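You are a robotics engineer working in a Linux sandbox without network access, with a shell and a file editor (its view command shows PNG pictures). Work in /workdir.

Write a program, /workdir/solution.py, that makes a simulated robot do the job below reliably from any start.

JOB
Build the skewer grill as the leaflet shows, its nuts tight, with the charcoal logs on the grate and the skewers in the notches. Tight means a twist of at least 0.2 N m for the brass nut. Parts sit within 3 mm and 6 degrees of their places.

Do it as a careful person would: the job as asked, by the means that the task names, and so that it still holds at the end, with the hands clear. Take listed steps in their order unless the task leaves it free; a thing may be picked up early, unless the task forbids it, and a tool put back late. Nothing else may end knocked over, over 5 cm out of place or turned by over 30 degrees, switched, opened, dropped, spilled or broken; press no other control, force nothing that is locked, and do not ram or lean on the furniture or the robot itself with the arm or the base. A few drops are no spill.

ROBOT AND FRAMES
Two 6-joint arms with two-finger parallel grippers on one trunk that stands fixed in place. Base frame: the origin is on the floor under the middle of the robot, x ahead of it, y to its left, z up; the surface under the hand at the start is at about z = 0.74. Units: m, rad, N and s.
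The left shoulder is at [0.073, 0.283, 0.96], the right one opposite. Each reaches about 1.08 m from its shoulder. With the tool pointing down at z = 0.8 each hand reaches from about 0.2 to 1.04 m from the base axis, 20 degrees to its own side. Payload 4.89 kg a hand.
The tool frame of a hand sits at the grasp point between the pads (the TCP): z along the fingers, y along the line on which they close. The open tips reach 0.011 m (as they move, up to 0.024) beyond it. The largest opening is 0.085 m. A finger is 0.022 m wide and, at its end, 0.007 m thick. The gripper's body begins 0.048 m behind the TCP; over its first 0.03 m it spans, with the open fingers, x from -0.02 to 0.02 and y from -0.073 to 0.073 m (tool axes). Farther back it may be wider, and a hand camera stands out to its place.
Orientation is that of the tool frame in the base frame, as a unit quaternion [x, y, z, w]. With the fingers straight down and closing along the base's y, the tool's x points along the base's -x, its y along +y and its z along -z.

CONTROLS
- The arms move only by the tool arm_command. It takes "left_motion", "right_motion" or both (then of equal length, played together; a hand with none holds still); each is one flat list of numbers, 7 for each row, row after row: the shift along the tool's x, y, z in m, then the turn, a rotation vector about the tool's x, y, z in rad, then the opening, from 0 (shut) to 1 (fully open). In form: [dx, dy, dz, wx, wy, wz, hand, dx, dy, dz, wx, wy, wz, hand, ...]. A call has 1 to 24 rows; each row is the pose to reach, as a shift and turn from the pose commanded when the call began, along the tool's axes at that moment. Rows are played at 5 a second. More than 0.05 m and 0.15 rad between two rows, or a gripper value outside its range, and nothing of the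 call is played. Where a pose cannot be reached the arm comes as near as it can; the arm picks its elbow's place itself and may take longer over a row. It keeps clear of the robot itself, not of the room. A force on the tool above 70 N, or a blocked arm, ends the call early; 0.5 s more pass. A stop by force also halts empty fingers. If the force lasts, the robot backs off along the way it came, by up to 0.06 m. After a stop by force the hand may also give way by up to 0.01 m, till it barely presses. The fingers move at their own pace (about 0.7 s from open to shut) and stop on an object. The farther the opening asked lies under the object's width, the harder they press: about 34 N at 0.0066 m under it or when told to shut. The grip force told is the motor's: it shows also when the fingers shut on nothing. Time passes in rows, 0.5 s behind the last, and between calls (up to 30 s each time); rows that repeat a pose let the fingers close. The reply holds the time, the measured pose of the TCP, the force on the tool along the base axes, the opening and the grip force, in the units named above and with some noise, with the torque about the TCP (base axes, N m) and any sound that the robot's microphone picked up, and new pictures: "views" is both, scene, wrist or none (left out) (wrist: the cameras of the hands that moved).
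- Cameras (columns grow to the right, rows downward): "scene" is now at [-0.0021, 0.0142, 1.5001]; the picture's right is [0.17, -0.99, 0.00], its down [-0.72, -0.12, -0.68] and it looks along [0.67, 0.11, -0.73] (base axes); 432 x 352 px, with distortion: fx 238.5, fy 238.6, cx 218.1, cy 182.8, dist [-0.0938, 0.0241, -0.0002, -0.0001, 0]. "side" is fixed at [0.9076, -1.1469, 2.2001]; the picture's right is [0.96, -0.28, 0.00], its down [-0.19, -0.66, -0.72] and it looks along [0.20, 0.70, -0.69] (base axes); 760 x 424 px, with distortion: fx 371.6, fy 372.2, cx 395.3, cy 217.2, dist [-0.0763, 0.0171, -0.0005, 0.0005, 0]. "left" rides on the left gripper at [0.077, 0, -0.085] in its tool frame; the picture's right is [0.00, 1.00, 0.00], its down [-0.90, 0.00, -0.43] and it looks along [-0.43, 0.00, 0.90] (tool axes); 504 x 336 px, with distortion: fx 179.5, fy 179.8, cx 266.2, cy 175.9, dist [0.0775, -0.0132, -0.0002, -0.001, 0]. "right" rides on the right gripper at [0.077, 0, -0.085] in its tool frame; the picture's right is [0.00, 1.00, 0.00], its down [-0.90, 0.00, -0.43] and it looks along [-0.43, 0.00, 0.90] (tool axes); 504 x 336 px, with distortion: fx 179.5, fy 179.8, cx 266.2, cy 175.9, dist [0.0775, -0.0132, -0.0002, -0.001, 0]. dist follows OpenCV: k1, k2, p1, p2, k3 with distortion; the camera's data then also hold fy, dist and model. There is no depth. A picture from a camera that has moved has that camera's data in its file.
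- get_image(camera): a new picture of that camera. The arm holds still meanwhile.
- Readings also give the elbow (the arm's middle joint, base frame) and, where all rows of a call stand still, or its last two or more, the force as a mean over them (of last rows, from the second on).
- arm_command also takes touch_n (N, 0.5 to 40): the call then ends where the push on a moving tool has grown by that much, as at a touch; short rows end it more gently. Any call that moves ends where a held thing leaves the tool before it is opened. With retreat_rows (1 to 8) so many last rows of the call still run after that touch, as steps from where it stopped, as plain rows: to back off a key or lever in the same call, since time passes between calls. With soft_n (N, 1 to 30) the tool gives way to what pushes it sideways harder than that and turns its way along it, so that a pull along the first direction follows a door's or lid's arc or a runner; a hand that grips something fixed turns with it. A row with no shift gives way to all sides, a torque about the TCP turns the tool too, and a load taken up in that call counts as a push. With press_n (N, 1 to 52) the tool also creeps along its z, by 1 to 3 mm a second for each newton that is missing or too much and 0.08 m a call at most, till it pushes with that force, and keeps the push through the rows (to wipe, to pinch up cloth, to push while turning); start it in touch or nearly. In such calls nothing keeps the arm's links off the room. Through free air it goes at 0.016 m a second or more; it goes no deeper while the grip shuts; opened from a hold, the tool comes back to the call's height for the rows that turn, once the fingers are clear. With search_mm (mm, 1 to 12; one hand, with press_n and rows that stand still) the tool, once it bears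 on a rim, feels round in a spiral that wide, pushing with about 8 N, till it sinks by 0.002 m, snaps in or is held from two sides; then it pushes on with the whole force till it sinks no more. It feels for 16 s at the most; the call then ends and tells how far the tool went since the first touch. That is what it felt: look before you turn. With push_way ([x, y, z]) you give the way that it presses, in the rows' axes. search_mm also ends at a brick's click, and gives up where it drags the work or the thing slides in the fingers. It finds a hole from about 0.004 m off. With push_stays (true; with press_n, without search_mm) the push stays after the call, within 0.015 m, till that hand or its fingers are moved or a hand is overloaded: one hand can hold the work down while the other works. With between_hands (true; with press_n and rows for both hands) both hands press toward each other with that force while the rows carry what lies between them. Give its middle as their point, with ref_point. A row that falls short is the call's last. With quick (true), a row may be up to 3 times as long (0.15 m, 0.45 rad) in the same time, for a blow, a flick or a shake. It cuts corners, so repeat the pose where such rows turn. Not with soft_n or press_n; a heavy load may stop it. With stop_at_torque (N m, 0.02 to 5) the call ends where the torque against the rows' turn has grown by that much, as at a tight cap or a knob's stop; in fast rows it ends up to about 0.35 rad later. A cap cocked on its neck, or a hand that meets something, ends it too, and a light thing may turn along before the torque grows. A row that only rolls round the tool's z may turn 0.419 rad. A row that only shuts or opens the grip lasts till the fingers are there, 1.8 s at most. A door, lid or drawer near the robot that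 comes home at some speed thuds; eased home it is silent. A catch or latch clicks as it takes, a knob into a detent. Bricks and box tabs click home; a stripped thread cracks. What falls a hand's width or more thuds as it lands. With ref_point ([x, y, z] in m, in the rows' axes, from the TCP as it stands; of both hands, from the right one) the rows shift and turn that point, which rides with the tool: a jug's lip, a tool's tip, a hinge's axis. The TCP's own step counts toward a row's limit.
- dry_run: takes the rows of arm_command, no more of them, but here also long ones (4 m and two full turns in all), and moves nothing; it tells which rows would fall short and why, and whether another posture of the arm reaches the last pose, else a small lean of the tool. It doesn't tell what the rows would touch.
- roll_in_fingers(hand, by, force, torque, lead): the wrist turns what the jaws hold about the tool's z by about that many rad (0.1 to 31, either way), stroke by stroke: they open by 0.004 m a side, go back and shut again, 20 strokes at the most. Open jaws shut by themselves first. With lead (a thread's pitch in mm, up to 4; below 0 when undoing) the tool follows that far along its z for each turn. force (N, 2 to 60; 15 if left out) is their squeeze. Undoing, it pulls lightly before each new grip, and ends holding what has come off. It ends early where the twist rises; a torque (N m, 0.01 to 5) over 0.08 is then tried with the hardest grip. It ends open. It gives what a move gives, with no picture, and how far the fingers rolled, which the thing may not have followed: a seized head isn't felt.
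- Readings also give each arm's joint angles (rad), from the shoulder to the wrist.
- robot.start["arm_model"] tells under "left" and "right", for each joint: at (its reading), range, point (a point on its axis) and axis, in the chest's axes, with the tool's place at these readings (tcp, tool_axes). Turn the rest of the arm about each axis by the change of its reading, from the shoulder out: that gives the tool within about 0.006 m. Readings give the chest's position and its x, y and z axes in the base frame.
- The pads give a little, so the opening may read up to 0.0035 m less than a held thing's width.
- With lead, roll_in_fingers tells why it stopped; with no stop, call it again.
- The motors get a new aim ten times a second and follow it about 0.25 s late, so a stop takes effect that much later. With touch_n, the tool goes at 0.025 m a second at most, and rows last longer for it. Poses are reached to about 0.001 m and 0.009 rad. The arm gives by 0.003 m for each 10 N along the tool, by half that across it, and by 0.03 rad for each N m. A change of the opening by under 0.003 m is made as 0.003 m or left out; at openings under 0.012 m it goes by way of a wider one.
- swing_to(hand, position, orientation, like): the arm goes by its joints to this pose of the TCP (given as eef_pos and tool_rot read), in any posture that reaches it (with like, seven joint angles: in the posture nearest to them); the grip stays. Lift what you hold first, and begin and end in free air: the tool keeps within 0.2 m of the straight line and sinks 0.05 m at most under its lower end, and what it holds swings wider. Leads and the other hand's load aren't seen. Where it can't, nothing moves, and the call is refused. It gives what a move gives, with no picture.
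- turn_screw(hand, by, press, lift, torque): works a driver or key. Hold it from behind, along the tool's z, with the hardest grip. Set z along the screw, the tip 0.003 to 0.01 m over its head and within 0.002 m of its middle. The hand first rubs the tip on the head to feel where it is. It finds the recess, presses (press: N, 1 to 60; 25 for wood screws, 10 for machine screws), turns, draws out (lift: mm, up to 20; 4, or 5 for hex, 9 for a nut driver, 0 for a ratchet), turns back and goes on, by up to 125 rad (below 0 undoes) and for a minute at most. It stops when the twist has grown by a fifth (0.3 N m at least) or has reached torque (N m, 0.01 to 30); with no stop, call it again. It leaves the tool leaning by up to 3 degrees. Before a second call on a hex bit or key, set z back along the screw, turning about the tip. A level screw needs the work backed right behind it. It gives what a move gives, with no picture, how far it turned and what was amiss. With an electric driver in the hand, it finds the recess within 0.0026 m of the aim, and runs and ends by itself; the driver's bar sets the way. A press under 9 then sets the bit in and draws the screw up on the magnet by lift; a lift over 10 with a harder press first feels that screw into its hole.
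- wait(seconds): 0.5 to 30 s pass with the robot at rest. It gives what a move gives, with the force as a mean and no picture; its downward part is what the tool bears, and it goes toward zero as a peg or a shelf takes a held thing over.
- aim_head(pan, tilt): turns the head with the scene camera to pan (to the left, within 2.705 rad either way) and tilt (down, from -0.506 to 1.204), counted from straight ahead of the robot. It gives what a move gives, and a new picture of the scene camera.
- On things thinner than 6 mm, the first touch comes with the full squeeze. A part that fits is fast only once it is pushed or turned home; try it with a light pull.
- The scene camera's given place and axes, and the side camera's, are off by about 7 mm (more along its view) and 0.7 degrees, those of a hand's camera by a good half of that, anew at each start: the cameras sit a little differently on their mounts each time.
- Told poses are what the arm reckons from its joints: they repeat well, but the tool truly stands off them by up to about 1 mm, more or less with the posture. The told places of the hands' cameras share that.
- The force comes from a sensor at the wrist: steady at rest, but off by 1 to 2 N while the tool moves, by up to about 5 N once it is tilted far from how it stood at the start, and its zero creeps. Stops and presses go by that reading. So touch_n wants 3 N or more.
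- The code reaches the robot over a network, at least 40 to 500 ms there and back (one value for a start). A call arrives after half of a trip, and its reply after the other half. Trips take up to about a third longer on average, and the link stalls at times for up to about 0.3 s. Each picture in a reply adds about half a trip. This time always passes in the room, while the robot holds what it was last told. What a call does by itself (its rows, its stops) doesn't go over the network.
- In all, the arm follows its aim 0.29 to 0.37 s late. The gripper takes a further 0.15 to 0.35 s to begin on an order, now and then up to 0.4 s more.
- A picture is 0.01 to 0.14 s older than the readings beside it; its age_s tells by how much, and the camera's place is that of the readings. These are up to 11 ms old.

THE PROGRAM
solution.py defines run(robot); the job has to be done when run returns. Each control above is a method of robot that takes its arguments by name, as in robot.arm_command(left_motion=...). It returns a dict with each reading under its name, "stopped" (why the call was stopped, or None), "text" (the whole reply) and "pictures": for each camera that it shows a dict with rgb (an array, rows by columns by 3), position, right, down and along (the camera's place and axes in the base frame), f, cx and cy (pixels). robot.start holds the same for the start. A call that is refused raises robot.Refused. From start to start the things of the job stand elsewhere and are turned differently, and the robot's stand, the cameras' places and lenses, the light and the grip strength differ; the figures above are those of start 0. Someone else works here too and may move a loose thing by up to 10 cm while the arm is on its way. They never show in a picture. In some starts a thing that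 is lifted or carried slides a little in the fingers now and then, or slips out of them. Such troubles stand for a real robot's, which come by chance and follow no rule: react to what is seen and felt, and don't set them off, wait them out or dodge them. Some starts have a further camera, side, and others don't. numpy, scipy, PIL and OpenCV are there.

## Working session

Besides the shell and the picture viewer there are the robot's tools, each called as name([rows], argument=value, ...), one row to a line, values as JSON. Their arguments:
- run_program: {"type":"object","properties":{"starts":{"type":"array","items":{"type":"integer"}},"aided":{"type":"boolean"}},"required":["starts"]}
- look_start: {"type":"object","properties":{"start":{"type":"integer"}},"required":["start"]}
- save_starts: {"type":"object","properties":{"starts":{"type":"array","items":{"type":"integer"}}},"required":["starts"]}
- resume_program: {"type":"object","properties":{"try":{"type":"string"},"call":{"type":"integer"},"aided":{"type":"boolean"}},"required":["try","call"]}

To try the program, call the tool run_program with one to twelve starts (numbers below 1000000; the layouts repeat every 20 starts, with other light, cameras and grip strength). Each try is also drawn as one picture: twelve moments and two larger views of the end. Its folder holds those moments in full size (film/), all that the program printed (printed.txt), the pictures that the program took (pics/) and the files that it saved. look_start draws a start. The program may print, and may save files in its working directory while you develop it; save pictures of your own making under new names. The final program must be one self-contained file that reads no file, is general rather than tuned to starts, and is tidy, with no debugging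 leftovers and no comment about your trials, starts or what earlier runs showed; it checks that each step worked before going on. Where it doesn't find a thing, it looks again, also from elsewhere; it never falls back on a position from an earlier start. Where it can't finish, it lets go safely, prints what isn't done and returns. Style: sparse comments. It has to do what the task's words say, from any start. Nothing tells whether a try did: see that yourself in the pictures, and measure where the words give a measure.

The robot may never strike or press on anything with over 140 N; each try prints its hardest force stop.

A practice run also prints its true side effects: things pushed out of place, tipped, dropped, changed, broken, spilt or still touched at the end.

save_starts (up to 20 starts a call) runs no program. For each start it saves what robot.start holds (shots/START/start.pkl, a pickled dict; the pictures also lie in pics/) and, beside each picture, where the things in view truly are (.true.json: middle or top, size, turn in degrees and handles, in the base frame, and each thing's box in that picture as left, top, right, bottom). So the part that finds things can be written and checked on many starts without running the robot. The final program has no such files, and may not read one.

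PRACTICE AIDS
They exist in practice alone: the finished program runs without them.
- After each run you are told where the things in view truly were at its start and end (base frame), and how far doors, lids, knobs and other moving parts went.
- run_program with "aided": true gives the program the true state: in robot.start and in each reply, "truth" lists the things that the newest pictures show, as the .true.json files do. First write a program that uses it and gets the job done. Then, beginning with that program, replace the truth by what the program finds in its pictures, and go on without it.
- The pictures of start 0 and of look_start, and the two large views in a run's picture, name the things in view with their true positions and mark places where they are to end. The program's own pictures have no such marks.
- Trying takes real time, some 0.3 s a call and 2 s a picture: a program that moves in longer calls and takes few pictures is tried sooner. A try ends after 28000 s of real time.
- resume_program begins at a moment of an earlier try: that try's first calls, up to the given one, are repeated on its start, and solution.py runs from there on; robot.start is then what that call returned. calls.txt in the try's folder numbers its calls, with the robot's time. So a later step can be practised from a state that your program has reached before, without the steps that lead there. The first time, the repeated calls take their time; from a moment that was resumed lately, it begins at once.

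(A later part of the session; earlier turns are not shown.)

run_program(starts=[280,282,284,286,288,289,292,293,297,298,301,314])

```text
start 280: the program ran to its end; ended at 1636 s after 369 calls; force stops 0; side effects: none; picture: runs/030_start280/film.png
truly, at the start (base frame, m): skewer grill frame middle [0.811, 0.079, 0.793], turned 90.0 degrees; long firebrick middle [0.542, 0.346, 0.77], turned 80.0 degrees; long firebrick middle [0.602, 0.462, 0.77], turned 91.0 degrees; long firebrick middle [0.664, 0.363, 0.77], turned 67.0 degrees; long firebrick middle [0.828, 0.353, 0.77], turned -136.0 degrees; short firebrick middle [0.543, 0.581, 0.77], turned 92.0 degrees; short firebrick middle [0.786, 0.584, 0.77], turned 78.0 degrees; fire grate middle [0.689, -0.155, 0.749], turned -3.0 degrees; charcoal log middle [0.696, 0.473, 0.754], turned 90.0 degrees; charcoal log middle [0.753, 0.471, 0.754], turned -32.0 degrees; charcoal log middle [0.934, 0.337, 0.754], turned -35.0 degrees; notched rail middle [0.516, 0.091, 0.751], turned -88.0 degrees; notched rail middle [0.565, 0.084, 0.751], turned -89.0 degrees; chicken skewer middle [0.734, -0.244, 0.759], turned -93.0 degrees; chicken skewer middle [0.731, -0.295, 0.759], turned -92.0 degrees; chicken skewer middle [0.728, -0.346, 0.759], turned -95.0 degrees
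truly, at the end (base frame, m): skewer grill frame middle [0.81, 0.079, 0.793], turned 90.0 degrees; long firebrick middle [0.753, 0.143, 0.799], turned 90.0 degrees; long firebrick middle [0.868, 0.141, 0.799], turned 90.0 degrees; long firebrick middle [0.752, 0.015, 0.799], turned 90.0 degrees; long firebrick middle [0.868, 0.014, 0.799], turned -91.0 degrees; short firebrick middle [0.81, -0.055, 0.799], turned 0.0 degrees; short firebrick middle [0.811, 0.214, 0.799], turned 0.0 degrees; fire grate middle [0.811, 0.079, 0.778], turned -90.0 degrees; charcoal log middle [0.81, 0.15, 0.801], turned -88.0 degrees; charcoal log middle [0.811, 0.079, 0.801], turned -81.0 degrees; charcoal log middle [0.81, 0.008, 0.801], turned 89.0 degrees; notched rail middle [0.753, 0.079, 0.84], turned -90.0 degrees; notched rail middle [0.868, 0.078, 0.84], turned -90.0 degrees; chicken skewer middle [0.811, 0.055, 0.842], turned -90.0 degrees; chicken skewer middle [0.81, 0.009, 0.842], turned -90.0 degrees; chicken skewer middle [0.811, 0.147, 0.842], turned -90.0 degrees
The grill is built.

start 282: the program ran to its end; ended at 1567 s after 359 calls; force stops 0; side effects: none; picture: runs/030_start282/film.png
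truly, at the start (base frame, m): skewer grill frame middle [0.71, -0.06, 0.793], turned -90.0 degrees; long firebrick middle [0.475, 0.393, 0.77], turned 109.0 degrees; long firebrick middle [0.874, 0.126, 0.77], turned -41.0 degrees; long firebrick middle [0.649, 0.204, 0.77], turned -116.0 degrees; long firebrick middle [0.741, 0.165, 0.77], turned 95.0 degrees; short firebrick middle [0.56, 0.211, 0.77], turned 103.0 degrees; short firebrick middle [0.641, 0.417, 0.77], turned 48.0 degrees; fire grate middle [0.642, -0.277, 0.749], turned -4.0 degrees; charcoal log middle [0.637, 0.309, 0.754], turned 87.0 degrees; charcoal log middle [0.797, 0.232, 0.754], turned -53.0 degrees; charcoal log middle [0.845, 0.346, 0.754], turned -22.0 degrees; notched rail middle [0.47, -0.096, 0.751], turned -88.0 degrees; notched rail middle [0.535, -0.066, 0.751], turned -90.0 degrees; chicken skewer middle [0.698, -0.409, 0.759], turned -114.0 degrees; chicken skewer middle [0.677, -0.455, 0.759], turned -112.0 degrees; chicken skewer middle [0.657, -0.502, 0.759], turned -116.0 degrees
truly, at the end (base frame, m): skewer grill frame middle [0.71, -0.06, 0.793], turned -90.0 degrees; long firebrick middle [0.769, 0.002, 0.799], turned 90.0 degrees; long firebrick middle [0.653, -0.124, 0.799], turned -90.0 degrees; long firebrick middle [0.768, -0.123, 0.799], turned -90.0 degrees; long firebrick middle [0.653, 0.004, 0.799], turned 90.0 degrees; short firebrick middle [0.709, -0.194, 0.799], turned 0.0 degrees; short firebrick middle [0.71, 0.075, 0.799], turned -1.0 degrees; fire grate middle [0.71, -0.06, 0.778], turned 90.0 degrees; charcoal log middle [0.71, 0.011, 0.801], turned -83.0 degrees; charcoal log middle [0.71, -0.13, 0.801], turned 82.0 degrees; charcoal log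 middle [0.71, -0.06, 0.801], turned -41.0 degrees; notched rail middle [0.768, -0.059, 0.84], turned -90.0 degrees; notched rail middle [0.652, -0.061, 0.84], turned -90.0 degrees; chicken skewer middle [0.71, 0.009, 0.842], turned -90.0 degrees; chicken skewer middle [0.711, -0.128, 0.842], turned -90.0 degrees; chicken skewer middle [0.71, -0.037, 0.842], turned -90.0 degrees
The grill is built.

start 284: the program ran to its end; ended at 1578 s after 343 calls; force stops 0; side effects: none; picture: runs/030_start284/film.png
truly, at the start (base frame, m): skewer grill frame middle [0.668, -0.064, 0.793], turned -87.0 degrees; long firebrick middle [0.546, 0.191, 0.77], turned 172.0 degrees; long firebrick middle [0.537, 0.126, 0.77], turned -175.0 degrees; long firebrick middle [0.861, 0.188, 0.77], turned -96.0 degrees; long firebrick middle [0.899, 0.384, 0.77], turned -54.0 degrees; short firebrick middle [0.512, 0.28, 0.77], turned 140.0 degrees; short firebrick middle [0.427, 0.201, 0.77], turned -90.0 degrees; fire grate middle [0.572, -0.276, 0.749], turned 3.0 degrees; charcoal log middle [0.598, 0.347, 0.754], turned 97.0 degrees; charcoal log middle [0.662, 0.322, 0.754], turned -46.0 degrees; charcoal log middle [0.771, 0.343, 0.754], turned -55.0 degrees; notched rail middle [0.42, -0.014, 0.751], turned -86.0 degrees; notched rail middle [0.496, -0.06, 0.751], turned -97.0 degrees; chicken skewer middle [0.519, -0.397, 0.759], turned -71.0 degrees; chicken skewer middle [0.536, -0.445, 0.759], turned -69.0 degrees; chicken skewer middle [0.553, -0.493, 0.759], turned -72.0 degrees
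truly, at the end (base frame, m): skewer grill frame middle [0.668, -0.064, 0.793], turned -87.0 degrees; long firebrick middle [0.614, -0.131, 0.799], turned 93.0 degrees; long firebrick middle [0.73, -0.124, 0.799], turned 93.0 degrees; long firebrick middle [0.723, 0.002, 0.799], turned -88.0 degrees; long firebrick middle [0.607, -0.003, 0.799], turned -87.0 degrees; short firebrick middle [0.662, 0.071, 0.799], turned -177.0 degrees; short firebrick middle [0.675, -0.199, 0.799], turned -177.0 degrees; fire grate middle [0.668, -0.064, 0.778], turned 93.0 degrees; charcoal log middle [0.672, -0.134, 0.801], turned 94.0 degrees; charcoal log middle [0.668, -0.064, 0.801], turned -91.0 degrees; charcoal log middle [0.664, 0.007, 0.801], turned -88.0 degrees; notched rail middle [0.61, -0.067, 0.84], turned -87.0 degrees; notched rail middle [0.726, -0.061, 0.84], turned -87.0 degrees; chicken skewer middle [0.667, -0.042, 0.842], turned -87.0 degrees; chicken skewer middle [0.67, -0.132, 0.842], turned -87.0 degrees; chicken skewer middle [0.67, -0.087, 0.842], turned -87.0 degrees
The grill is built.

start 286: the program ran to its end; ended at 1458 s after 342 calls; force stops 0; side effects: none; picture: runs/030_start286/film.png
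truly, at the start (base frame, m): skewer grill frame middle [0.751, 0.123, 0.793], turned 91.0 degrees; long firebrick middle [0.498, 0.461, 0.77], turned -62.0 degrees; long firebrick middle [0.583, 0.503, 0.77], turned -96.0 degrees; long firebrick middle [0.765, 0.583, 0.77], turned -159.0 degrees; long firebrick middle [0.638, 0.319, 0.77], turned -85.0 degrees; short firebrick middle [0.557, 0.624, 0.77], turned -49.0 degrees; short firebrick middle [0.826, 0.36, 0.77], turned -20.0 degrees; fire grate middle [0.644, -0.124, 0.749], turned 1.0 degrees; charcoal log middle [0.638, 0.467, 0.754], turned 101.0 degrees; charcoal log middle [0.718, 0.386, 0.754], turned -43.0 degrees; charcoal log middle [0.785, 0.461, 0.754], turned -47.0 degrees; notched rail middle [0.487, 0.111, 0.751], turned -94.0 degrees; notched rail middle [0.539, 0.09, 0.751], turned -90.0 degrees; chicken skewer middle [0.675, -0.229, 0.759], turned -109.0 degrees; chicken skewer middle [0.659, -0.277, 0.759], turned -107.0 degrees; chicken skewer middle [0.643, -0.326, 0.759], turned -110.0 degrees
truly, at the end (base frame, m): skewer grill frame middle [0.751, 0.123, 0.793], turned 91.0 degrees; long firebrick middle [0.811, 0.061, 0.799], turned -89.0 degrees; long firebrick middle [0.692, 0.185, 0.799], turned -88.0 degrees; long firebrick middle [0.694, 0.058, 0.799], turned 91.0 degrees; long firebrick middle [0.807, 0.187, 0.799], turned -89.0 degrees; short firebrick middle [0.753, -0.013, 0.799], turned -179.0 degrees; short firebrick middle [0.747, 0.258, 0.799], turned 1.0 degrees; fire grate middle [0.751, 0.123, 0.778], turned 92.0 degrees; charcoal log middle [0.75, 0.194, 0.801], turned -91.0 degrees; charcoal log middle [0.751, 0.123, 0.801], turned -111.0 degrees; charcoal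 log middle [0.752, 0.053, 0.801], turned 95.0 degrees; notched rail middle [0.809, 0.124, 0.84], turned -89.0 degrees; notched rail middle [0.693, 0.122, 0.84], turned -89.0 degrees; chicken skewer middle [0.749, 0.192, 0.842], turned -89.0 degrees; chicken skewer middle [0.75, 0.145, 0.842], turned -89.0 degrees; chicken skewer middle [0.751, 0.1, 0.842], turned -89.0 degrees
The grill is built.

start 288: the program ran to its end; ended at 1460 s after 332 calls; force stops 0; side effects: none; picture: runs/030_start288/film.png
truly, at the start (base frame, m): skewer grill frame middle [0.671, 0.151, 0.793], turned 169.0 degrees; long firebrick middle [0.423, 0.395, 0.77], turned 85.0 degrees; long firebrick middle [0.531, 0.351, 0.77], turned 106.0 degrees; long firebrick middle [0.595, 0.343, 0.77], turned -87.0 degrees; long firebrick middle [0.718, 0.328, 0.77], turned -27.0 degrees; short firebrick middle [0.512, 0.484, 0.77], turned 139.0 degrees; short firebrick middle [0.796, 0.437, 0.77], turned -121.0 degrees; fire grate middle [0.58, -0.12, 0.749], turned 0.0 degrees; charcoal log middle [0.59, 0.459, 0.754], turned 80.0 degrees; charcoal log middle [0.657, 0.506, 0.754], turned -31.0 degrees; charcoal log middle [0.705, 0.423, 0.754], turned -62.0 degrees; notched rail middle [0.434, 0.073, 0.751], turned -96.0 degrees; notched rail middle [0.489, 0.09, 0.751], turned -90.0 degrees; chicken skewer middle [0.608, -0.247, 0.759], turned -124.0 degrees; chicken skewer middle [0.579, -0.29, 0.759], turned -122.0 degrees; chicken skewer middle [0.551, -0.332, 0.759], turned -125.0 degrees
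truly, at the end (base frame, m): skewer grill frame middle [0.671, 0.151, 0.793], turned 169.0 degrees; long firebrick middle [0.722, 0.081, 0.799], turned -12.0 degrees; long firebrick middle [0.744, 0.196, 0.799], turned 168.0 degrees; long firebrick middle [0.598, 0.106, 0.799], turned 169.0 degrees; long firebrick middle [0.62, 0.22, 0.799], turned -11.0 degrees; short firebrick middle [0.538, 0.178, 0.799], turned 79.0 degrees; short firebrick middle [0.803, 0.126, 0.799], turned -101.0 degrees; fire grate middle [0.671, 0.151, 0.778], turned -11.0 degrees; charcoal log middle [0.671, 0.15, 0.801], turned -21.0 degrees; charcoal log middle [0.602, 0.166, 0.801], turned -12.0 degrees; charcoal log middle [0.739, 0.138, 0.801], turned 172.0 degrees; notched rail middle [0.683, 0.208, 0.84], turned -11.0 degrees; notched rail middle [0.659, 0.095, 0.84], turned -11.0 degrees; chicken skewer middle [0.649, 0.155, 0.842], turned -12.0 degrees; chicken skewer middle [0.694, 0.147, 0.842], turned -11.0 degrees; chicken skewer middle [0.603, 0.165, 0.842], turned -11.0 degrees
The grill is built.

start 289: the program ran to its end; ended at 1551 s after 359 calls; force stops 0; side effects: none; picture: runs/030_start289/film.png
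truly, at the start (base frame, m): skewer grill frame middle [0.819, 0.077, 0.793], turned 95.0 degrees; long firebrick middle [0.564, 0.362, 0.77], turned 94.0 degrees; long firebrick middle [0.623, 0.484, 0.77], turned -89.0 degrees; long firebrick middle [0.87, 0.346, 0.77], turned -76.0 degrees; long firebrick middle [0.771, 0.348, 0.77], turned -78.0 degrees; short firebrick middle [0.508, 0.348, 0.77], turned 76.0 degrees; short firebrick middle [0.686, 0.579, 0.77], turned 76.0 degrees; fire grate middle [0.691, -0.135, 0.749], turned -2.0 degrees; charcoal log middle [0.671, 0.474, 0.754], turned 81.0 degrees; charcoal log middle [0.625, 0.369, 0.754], turned -11.0 degrees; charcoal log middle [0.899, 0.476, 0.754], turned -46.0 degrees; notched rail middle [0.532, 0.114, 0.751], turned -84.0 degrees; notched rail middle [0.599, 0.085, 0.751], turned -92.0 degrees; chicken skewer middle [0.77, -0.248, 0.759], turned -82.0 degrees; chicken skewer middle [0.777, -0.298, 0.759], turned -80.0 degrees; chicken skewer middle [0.785, -0.349, 0.759], turned -83.0 degrees
truly, at the end (base frame, m): skewer grill frame middle [0.797, 0.076, 0.793], turned 95.0 degrees; long firebrick middle [0.849, 0.144, 0.799], turned 95.0 degrees; long firebrick middle [0.733, 0.134, 0.799], turned -85.0 degrees; long firebrick middle [0.745, 0.008, 0.799], turned -85.0 degrees; long firebrick middle [0.861, 0.018, 0.799], turned -85.0 degrees; short firebrick middle [0.809, -0.059, 0.799], turned 5.0 degrees; short firebrick middle [0.784, 0.21, 0.799], turned 5.0 degrees; fire grate middle [0.797, 0.076, 0.778], turned -84.0 degrees; charcoal log middle [0.805, 0.006, 0.801], turned 95.0 degrees; charcoal log middle [0.79, 0.145, 0.801], turned -84.0 degrees; charcoal log middle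 [0.797, 0.076, 0.801], turned -78.0 degrees; notched rail middle [0.74, 0.071, 0.84], turned -85.0 degrees; notched rail middle [0.855, 0.081, 0.84], turned -84.0 degrees; chicken skewer middle [0.8, 0.053, 0.842], turned -84.0 degrees; chicken skewer middle [0.791, 0.144, 0.842], turned -85.0 degrees; chicken skewer middle [0.804, 0.007, 0.842], turned -85.0 degrees
The grill is built.

start 292: the program ran to its end; ended at 1570 s after 348 calls; force stops 0; side effects: none; picture: runs/030_start292/film.png
truly, at the start (base frame, m): skewer grill frame middle [0.623, 0.09, 0.793], turned -101.0 degrees; long firebrick middle [0.6, 0.351, 0.77], turned 150.0 degrees; long firebrick middle [0.695, 0.348, 0.77], turned -75.0 degrees; long firebrick middle [0.83, 0.387, 0.77], turned -32.0 degrees; long firebrick middle [0.777, 0.548, 0.77], turned 23.0 degrees; short firebrick middle [0.505, 0.465, 0.77], turned -168.0 degrees; short firebrick middle [0.465, 0.55, 0.77], turned 122.0 degrees; fire grate middle [0.596, -0.12, 0.749], turned 0.0 degrees; charcoal log middle [0.59, 0.471, 0.754], turned 79.0 degrees; charcoal log middle [0.657, 0.502, 0.754], turned -41.0 degrees; charcoal log middle [0.714, 0.456, 0.754], turned -49.0 degrees; notched rail middle [0.445, 0.094, 0.751], turned -89.0 degrees; notched rail middle [0.492, 0.104, 0.751], turned -90.0 degrees; chicken skewer middle [0.611, -0.195, 0.759], turned -89.0 degrees; chicken skewer middle [0.612, -0.246, 0.759], turned -87.0 degrees; chicken skewer middle [0.614, -0.297, 0.759], turned -90.0 degrees
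truly, at the end (base frame, m): skewer grill frame middle [0.623, 0.09, 0.793], turned -101.0 degrees; long firebrick middle [0.667, 0.017, 0.799], turned 78.0 degrees; long firebrick middle [0.692, 0.141, 0.799], turned -101.0 degrees; long firebrick middle [0.578, 0.164, 0.799], turned -101.0 degrees; long firebrick middle [0.554, 0.039, 0.799], turned -101.0 degrees; short firebrick middle [0.649, 0.222, 0.799], turned 169.0 degrees; short firebrick middle [0.595, -0.043, 0.799], turned -11.0 degrees; fire grate middle [0.622, 0.091, 0.778], turned 79.0 degrees; charcoal log middle [0.636, 0.16, 0.801], turned -105.0 degrees; charcoal log middle [0.622, 0.09, 0.801], turned 97.0 degrees; charcoal log middle [0.609, 0.021, 0.801], turned 82.0 degrees; notched rail middle [0.566, 0.101, 0.84], turned -101.0 degrees; notched rail middle [0.68, 0.078, 0.84], turned -101.0 degrees; chicken skewer middle [0.627, 0.112, 0.842], turned -101.0 degrees; chicken skewer middle [0.636, 0.157, 0.842], turned -101.0 degrees; chicken skewer middle [0.619, 0.066, 0.842], turned -102.0 degrees
The grill is built.

start 293: the program ran to its end; ended at 1714 s after 388 calls; force stops 0; side effects: none; picture: runs/030_start293/film.png
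truly, at the start (base frame, m): skewer grill frame middle [0.844, 0.085, 0.793], turned 94.0 degrees; long firebrick middle [0.656, 0.524, 0.77], turned -96.0 degrees; long firebrick middle [0.789, 0.552, 0.77], turned -162.0 degrees; long firebrick middle [0.594, 0.522, 0.77], turned -97.0 degrees; long firebrick middle [0.961, 0.395, 0.77], turned -135.0 degrees; short firebrick middle [0.817, 0.351, 0.77], turned 97.0 degrees; short firebrick middle [0.633, 0.383, 0.77], turned -17.0 degrees; fire grate middle [0.748, -0.135, 0.749], turned -2.0 degrees; charcoal log middle [0.742, 0.425, 0.754], turned 97.0 degrees; charcoal log middle [0.794, 0.443, 0.754], turned -48.0 degrees; charcoal log middle [0.901, 0.494, 0.754], turned -75.0 degrees; notched rail middle [0.576, 0.039, 0.751], turned 94.0 degrees; notched rail middle [0.652, 0.07, 0.751], turned -92.0 degrees; chicken skewer middle [0.717, -0.25, 0.759], turned -94.0 degrees; chicken skewer middle [0.714, -0.301, 0.759], turned -92.0 degrees; chicken skewer middle [0.711, -0.352, 0.759], turned -95.0 degrees
truly, at the end (base frame, m): skewer grill frame middle [0.803, 0.082, 0.793], turned 94.0 degrees; long firebrick middle [0.739, 0.141, 0.799], turned -86.0 degrees; long firebrick middle [0.75, 0.014, 0.799], turned 94.0 degrees; long firebrick middle [0.856, 0.149, 0.799], turned -85.0 degrees; long firebrick middle [0.866, 0.023, 0.799], turned 94.0 degrees; short firebrick middle [0.813, -0.053, 0.799], turned 4.0 degrees; short firebrick middle [0.793, 0.217, 0.799], turned 5.0 degrees; fire grate middle [0.803, 0.082, 0.778], turned -86.0 degrees; charcoal log middle [0.808, 0.012, 0.801], turned 91.0 degrees; charcoal log middle [0.802, 0.083, 0.801], turned -66.0 degrees; charcoal log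 middle [0.796, 0.153, 0.801], turned -83.0 degrees; notched rail middle [0.745, 0.077, 0.84], turned 95.0 degrees; notched rail middle [0.861, 0.087, 0.84], turned 95.0 degrees; chicken skewer middle [0.804, 0.06, 0.842], turned -85.0 degrees; chicken skewer middle [0.798, 0.151, 0.842], turned -86.0 degrees; chicken skewer middle [0.809, 0.014, 0.842], turned -85.0 degrees
The grill is built.

start 297: the program ran to its end; ended at 1662 s after 385 calls; force stops 0; side effects: none; picture: runs/030_start297/film.png
truly, at the start (base frame, m): skewer grill frame middle [0.66, -0.06, 0.793], turned -90.0 degrees; long firebrick middle [0.54, 0.399, 0.77], turned -13.0 degrees; long firebrick middle [0.523, 0.167, 0.77], turned -91.0 degrees; long firebrick middle [0.476, 0.183, 0.77], turned 103.0 degrees; long firebrick middle [0.637, 0.193, 0.77], turned 108.0 degrees; short firebrick middle [0.528, 0.307, 0.77], turned -78.0 degrees; short firebrick middle [0.43, 0.342, 0.77], turned 90.0 degrees; fire grate middle [0.599, -0.28, 0.749], turned 1.0 degrees; charcoal log middle [0.596, 0.308, 0.754], turned 91.0 degrees; charcoal log middle [0.571, 0.194, 0.754], turned -33.0 degrees; charcoal log middle [0.669, 0.337, 0.754], turned -46.0 degrees; notched rail middle [0.428, -0.104, 0.751], turned -90.0 degrees; notched rail middle [0.471, -0.05, 0.751], turned -89.0 degrees; chicken skewer middle [0.597, -0.383, 0.759], turned -99.0 degrees; chicken skewer middle [0.589, -0.433, 0.759], turned -97.0 degrees; chicken skewer middle [0.581, -0.484, 0.759], turned -100.0 degrees
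truly, at the end (base frame, m): skewer grill frame middle [0.66, -0.06, 0.793], turned -90.0 degrees; long firebrick middle [0.601, -0.124, 0.799], turned -90.0 degrees; long firebrick middle [0.718, -0.123, 0.799], turned -90.0 degrees; long firebrick middle [0.602, 0.004, 0.799], turned 90.0 degrees; long firebrick middle [0.718, 0.003, 0.799], turned 90.0 degrees; short firebrick middle [0.66, 0.075, 0.799], turned 180.0 degrees; short firebrick middle [0.659, -0.195, 0.799], turned -1.0 degrees; fire grate middle [0.659, -0.061, 0.778], turned 90.0 degrees; charcoal log middle [0.66, 0.01, 0.801], turned -94.0 degrees; charcoal log middle [0.659, -0.13, 0.801], turned 103.0 degrees; charcoal log middle [0.66, -0.06, 0.801], turned -106.0 degrees; notched rail middle [0.718, -0.06, 0.84], turned -90.0 degrees; notched rail middle [0.601, -0.059, 0.84], turned -90.0 degrees; chicken skewer middle [0.66, -0.037, 0.842], turned -90.0 degrees; chicken skewer middle [0.659, -0.083, 0.842], turned -90.0 degrees; chicken skewer middle [0.66, -0.128, 0.842], turned -90.0 degrees
The grill is built.

start 298: the program ran to its end; ended at 1581 s after 335 calls; force stops 0; side effects: none; picture: runs/030_start298/film.png
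truly, at the start (base frame, m): skewer grill frame middle [0.692, 0.031, 0.793], turned -95.0 degrees; long firebrick middle [0.456, 0.387, 0.77], turned -90.0 degrees; long firebrick middle [0.529, 0.272, 0.77], turned 105.0 degrees; long firebrick middle [0.642, 0.301, 0.77], turned -98.0 degrees; long firebrick middle [0.732, 0.327, 0.77], turned 25.0 degrees; short firebrick middle [0.705, 0.571, 0.77], turned 30.0 degrees; short firebrick middle [0.517, 0.422, 0.77], turned 99.0 degrees; fire grate middle [0.625, -0.181, 0.749], turned -5.0 degrees; charcoal log middle [0.627, 0.433, 0.754], turned 114.0 degrees; charcoal log middle [0.692, 0.409, 0.754], turned -42.0 degrees; charcoal log middle [0.848, 0.445, 0.754], turned -55.0 degrees; notched rail middle [0.478, 0.023, 0.751], turned -83.0 degrees; notched rail middle [0.562, 0.029, 0.751], turned -94.0 degrees; chicken skewer middle [0.782, -0.324, 0.759], turned -125.0 degrees; chicken skewer middle [0.752, -0.366, 0.759], turned -124.0 degrees; chicken skewer middle [0.723, -0.407, 0.759], turned -127.0 degrees
truly, at the end (base frame, m): skewer grill frame middle [0.692, 0.031, 0.793], turned -95.0 degrees; long firebrick middle [0.755, 0.089, 0.799], turned -95.0 degrees; long firebrick middle [0.744, -0.038, 0.799], turned 84.0 degrees; long firebrick middle [0.639, 0.099, 0.799], turned -95.0 degrees; long firebrick middle [0.629, -0.027, 0.799], turned -95.0 degrees; short firebrick middle [0.704, 0.165, 0.799], turned -5.0 degrees; short firebrick middle [0.68, -0.104, 0.799], turned -5.0 degrees; fire grate middle [0.692, 0.031, 0.778], turned 85.0 degrees; charcoal log middle [0.692, 0.031, 0.801], turned -71.0 degrees; charcoal log middle [0.685, -0.039, 0.801], turned 79.0 degrees; charcoal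 log middle [0.698, 0.101, 0.801], turned -90.0 degrees; notched rail middle [0.635, 0.036, 0.84], turned -95.0 degrees; notched rail middle [0.75, 0.026, 0.84], turned -95.0 degrees; chicken skewer middle [0.699, 0.1, 0.842], turned -95.0 degrees; chicken skewer middle [0.691, 0.008, 0.842], turned -95.0 degrees; chicken skewer middle [0.694, 0.053, 0.842], turned -95.0 degrees
The grill is built.

start 301: the program ran to its end; ended at 1597 s after 383 calls; force stops 0; side effects: none; picture: runs/030_start301/film.png
truly, at the start (base frame, m): skewer grill frame middle [0.81, 0.14, 0.793], turned -90.0 degrees; long firebrick middle [0.593, 0.46, 0.77], turned 90.0 degrees; long firebrick middle [0.854, 0.374, 0.77], turned -5.0 degrees; long firebrick middle [0.962, 0.372, 0.77], turned -76.0 degrees; long firebrick middle [0.693, 0.282, 0.77], turned 76.0 degrees; short firebrick middle [0.733, 0.615, 0.77], turned 36.0 degrees; short firebrick middle [0.701, 0.399, 0.77], turned -21.0 degrees; fire grate middle [0.742, -0.074, 0.749], turned 0.0 degrees; charcoal log middle [0.707, 0.517, 0.754], turned 97.0 degrees; charcoal log middle [0.784, 0.486, 0.754], turned -47.0 degrees; charcoal log middle [0.972, 0.499, 0.754], turned -54.0 degrees; notched rail middle [0.586, 0.157, 0.751], turned -96.0 degrees; notched rail middle [0.639, 0.14, 0.751], turned -90.0 degrees; chicken skewer middle [0.862, -0.18, 0.759], turned -103.0 degrees; chicken skewer middle [0.851, -0.23, 0.759], turned -101.0 degrees; chicken skewer middle [0.839, -0.28, 0.759], turned -105.0 degrees
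truly, at the end (base frame, m): skewer grill frame middle [0.783, 0.14, 0.793], turned -90.0 degrees; long firebrick middle [0.84, 0.204, 0.799], turned 90.0 degrees; long firebrick middle [0.842, 0.076, 0.799], turned -90.0 degrees; long firebrick middle [0.724, 0.203, 0.799], turned -90.0 degrees; long firebrick middle [0.725, 0.077, 0.799], turned 90.0 degrees; short firebrick middle [0.784, 0.004, 0.799], turned 0.0 degrees; short firebrick middle [0.782, 0.275, 0.799], turned 0.0 degrees; fire grate middle [0.783, 0.14, 0.778], turned 90.0 degrees; charcoal log middle [0.783, 0.14, 0.801], turned 69.0 degrees; charcoal log middle [0.782, 0.21, 0.801], turned -80.0 degrees; charcoal log middle [0.782, 0.069, 0.801], turned 88.0 degrees; notched rail middle [0.841, 0.14, 0.84], turned -89.0 degrees; notched rail middle [0.724, 0.14, 0.84], turned -90.0 degrees; chicken skewer middle [0.782, 0.208, 0.842], turned -90.0 degrees; chicken skewer middle [0.783, 0.117, 0.842], turned -90.0 degrees; chicken skewer middle [0.783, 0.164, 0.842], turned -90.0 degrees
The grill is built.

start 314: the program ran to its end; ended at 1724 s after 398 calls; force stops 0; side effects: none; picture: runs/030_start314/film.png
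truly, at the start (base frame, m): skewer grill frame middle [0.81, 0.09, 0.793], turned -90.0 degrees; long firebrick middle [0.621, 0.341, 0.77], turned -67.0 degrees; long firebrick middle [0.773, 0.583, 0.77], turned -140.0 degrees; long firebrick middle [0.962, 0.445, 0.77], turned 63.0 degrees; long firebrick middle [0.819, 0.336, 0.77], turned 117.0 degrees; short firebrick middle [0.649, 0.529, 0.77], turned -41.0 degrees; short firebrick middle [0.733, 0.303, 0.77], turned -81.0 degrees; fire grate middle [0.804, -0.123, 0.749], turned 2.0 degrees; charcoal log middle [0.73, 0.432, 0.754], turned 75.0 degrees; charcoal log middle [0.787, 0.472, 0.754], turned -45.0 degrees; charcoal log middle [0.849, 0.482, 0.754], turned -88.0 degrees; notched rail middle [0.58, 0.055, 0.751], turned -88.0 degrees; notched rail middle [0.63, 0.09, 0.751], turned -91.0 degrees; chicken skewer middle [0.808, -0.2, 0.759], turned -88.0 degrees; chicken skewer middle [0.81, -0.251, 0.759], turned -87.0 degrees; chicken skewer middle [0.811, -0.302, 0.759], turned -90.0 degrees
truly, at the end (base frame, m): skewer grill frame middle [0.81, 0.09, 0.793], turned -90.0 degrees; long firebrick middle [0.752, 0.154, 0.799], turned -90.0 degrees; long firebrick middle [0.868, 0.026, 0.799], turned 90.0 degrees; long firebrick middle [0.868, 0.153, 0.799], turned 90.0 degrees; long firebrick middle [0.752, 0.027, 0.799], turned 90.0 degrees; short firebrick middle [0.81, 0.225, 0.799], turned 0.0 degrees; short firebrick middle [0.809, -0.046, 0.799], turned -180.0 degrees; fire grate middle [0.81, 0.09, 0.778], turned 90.0 degrees; charcoal log middle [0.81, 0.16, 0.801], turned -84.0 degrees; charcoal log middle [0.81, 0.091, 0.801], turned -78.0 degrees; charcoal log middle [0.81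, 0.02, 0.801], turned 85.0 degrees; notched rail middle [0.752, 0.09, 0.84], turned -90.0 degrees; notched rail middle [0.868, 0.09, 0.84], turned -90.0 degrees; chicken skewer middle [0.811, 0.159, 0.842], turned -90.0 degrees; chicken skewer middle [0.81, 0.068, 0.842], turned -90.0 degrees; chicken skewer middle [0.811, 0.021, 0.842], turned -90.0 degrees
The grill is built.
```

```bash
cd /workdir; ls; ls runs | tail -30; grep "TROUBLE\|UNPLACED\|shift\|REFUSED\|slide" runs/030_*/notes.txt | head -60
```

```text
__pycache__
build.py
dev
geo.py
grid.py
leaf.py
mont.py
pics
runs
shots
solution.py
src
src_v4
start0
up.py
view
027_start251
027_start252
027_start253
027_start254
027_start258
028_start254
029_start261
029_start263
029_start265
029_start267
029_start269
029_start270
029_start271
029_start274
029_start275
029_start276
029_start277
029_start279
030_start280
030_start282
030_start284
030_start286
030_start288
030_start289
030_start292
030_start293
030_start297
030_start298
030_start301
030_start314
runs/030_start282/notes.txt:186 TROUBLE the rail does not sit in the fingers as it should [533.0 -62.9 800.8]
runs/030_start284/notes.txt:165 TROUBLE the short brick has slipped out of the fingers [511.6 280.5 926.4]
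runs/030_start289/notes.txt:127 TROUBLE the long brick is not where it was [569.2 362.9 899.4]
runs/030_start292/notes.txt:28 TROUBLE the grate is not where it was [561.6 -119.7 792.5]
runs/030_start293/notes.txt:26 shift nut [723.1 189.6 747.1] up [0.0 -0.0 100.0] to [630.0 290.0 740.0] [0.0 0.0 100.0] 2.44 1.01 left w 25 55 tool [0.0 0.0 -100.0]
runs/030_start293/notes.txt:40 shift nut [728.8 75.6 747.1] up [0.0 -0.0 100.0] to [720.0 290.0 740.0] [0.0 0.0 100.0] 0 1.65 left w 25 55 tool [0.0 0.0 -100.0]
runs/030_start293/notes.txt:230 TROUBLE the rail is not where it was [652.2 70.1 801.1]
runs/030_start297/notes.txt:73 shift log [570.5 194.5 754.0] up [0.0 -0.0 100.0] to [750.0 260.0 739.9] [0.0 0.0 100.0] 0.441 0.984 left w 60 85.2 tool [-20.3 -4.3 -97.8]
runs/030_start297/notes.txt:189 TROUBLE the rail is not where it was [471.5 -48.9 802.0]
runs/030_start297/notes.txt:201 TROUBLE the rail has slipped out of the fingers [458.4 -98.7 908.1]
runs/030_start297/notes.txt:228 TROUBLE the rail has slipped out of the fingers [455.8 -100.6 907.5]
runs/030_start301/notes.txt:25 shift long brick [693.2 282.2 770.0] up [-0.0 -0.0 100.0] to [630.0 -250.0 740.0] [0.0 0.0 100.0] 3.03 0.799 right w 18 30 tool [6.4 25.1 -96.6]
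runs/030_start301/notes.txt:38 shift nut [704.7 -1.9 747.1] up [0.0 -0.0 100.0] to [630.0 -400.0 740.0] [0.0 0.0 100.0] 4.02 1.23 right w 25 55 tool [4.9 -1.1 -99.9]
runs/030_start314/notes.txt:50 TROUBLE the log is not where it was [850.8 480.1 768.8]
runs/030_start314/notes.txt:226 TROUBLE the nut is not where it was [594.3 -170.8 793.5]
runs/030_start314/notes.txt:273 TROUBLE the nut does not sit in the fingers as it should [868.9 225.3 887.5]
runs/030_start314/notes.txt:302 shift nut [695.0 215.9 747.1] up [-0.0 0.0 100.0] to [630.0 -10.0 740.0] [0.0 0.0 100.0] 0.739 0.242 left w 25 55 tool [17.5 -11.2 -97.8]
```

```bash
cd /workdir; cat build.py; python3 build.py final; wc solution.py; python3 -m py_compile solution.py && echo ok; grep -n "note(\|DBG\|pickle\|open(" solution.py | head; python3 -m pyflakes solution.py 2>&1 | head
```

```text
import glob,sys
s=''.join(open(f).read() for f in sorted(glob.glob('/workdir/src/[0-9]*.py')))
if 'final' in sys.argv: s=''.join(l for l in s.splitlines(True) if '#DBG' not in l)
else: s+=open('/workdir/dev/footer.py').read()
for f in sys.argv[1:]:
    if f.endswith('.py'): s+=open(f).read()
open('/workdir/solution.py','w').write(s)
 1873 12273 95424 solution.py
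ok
python3.13: No module named pyflakes
```

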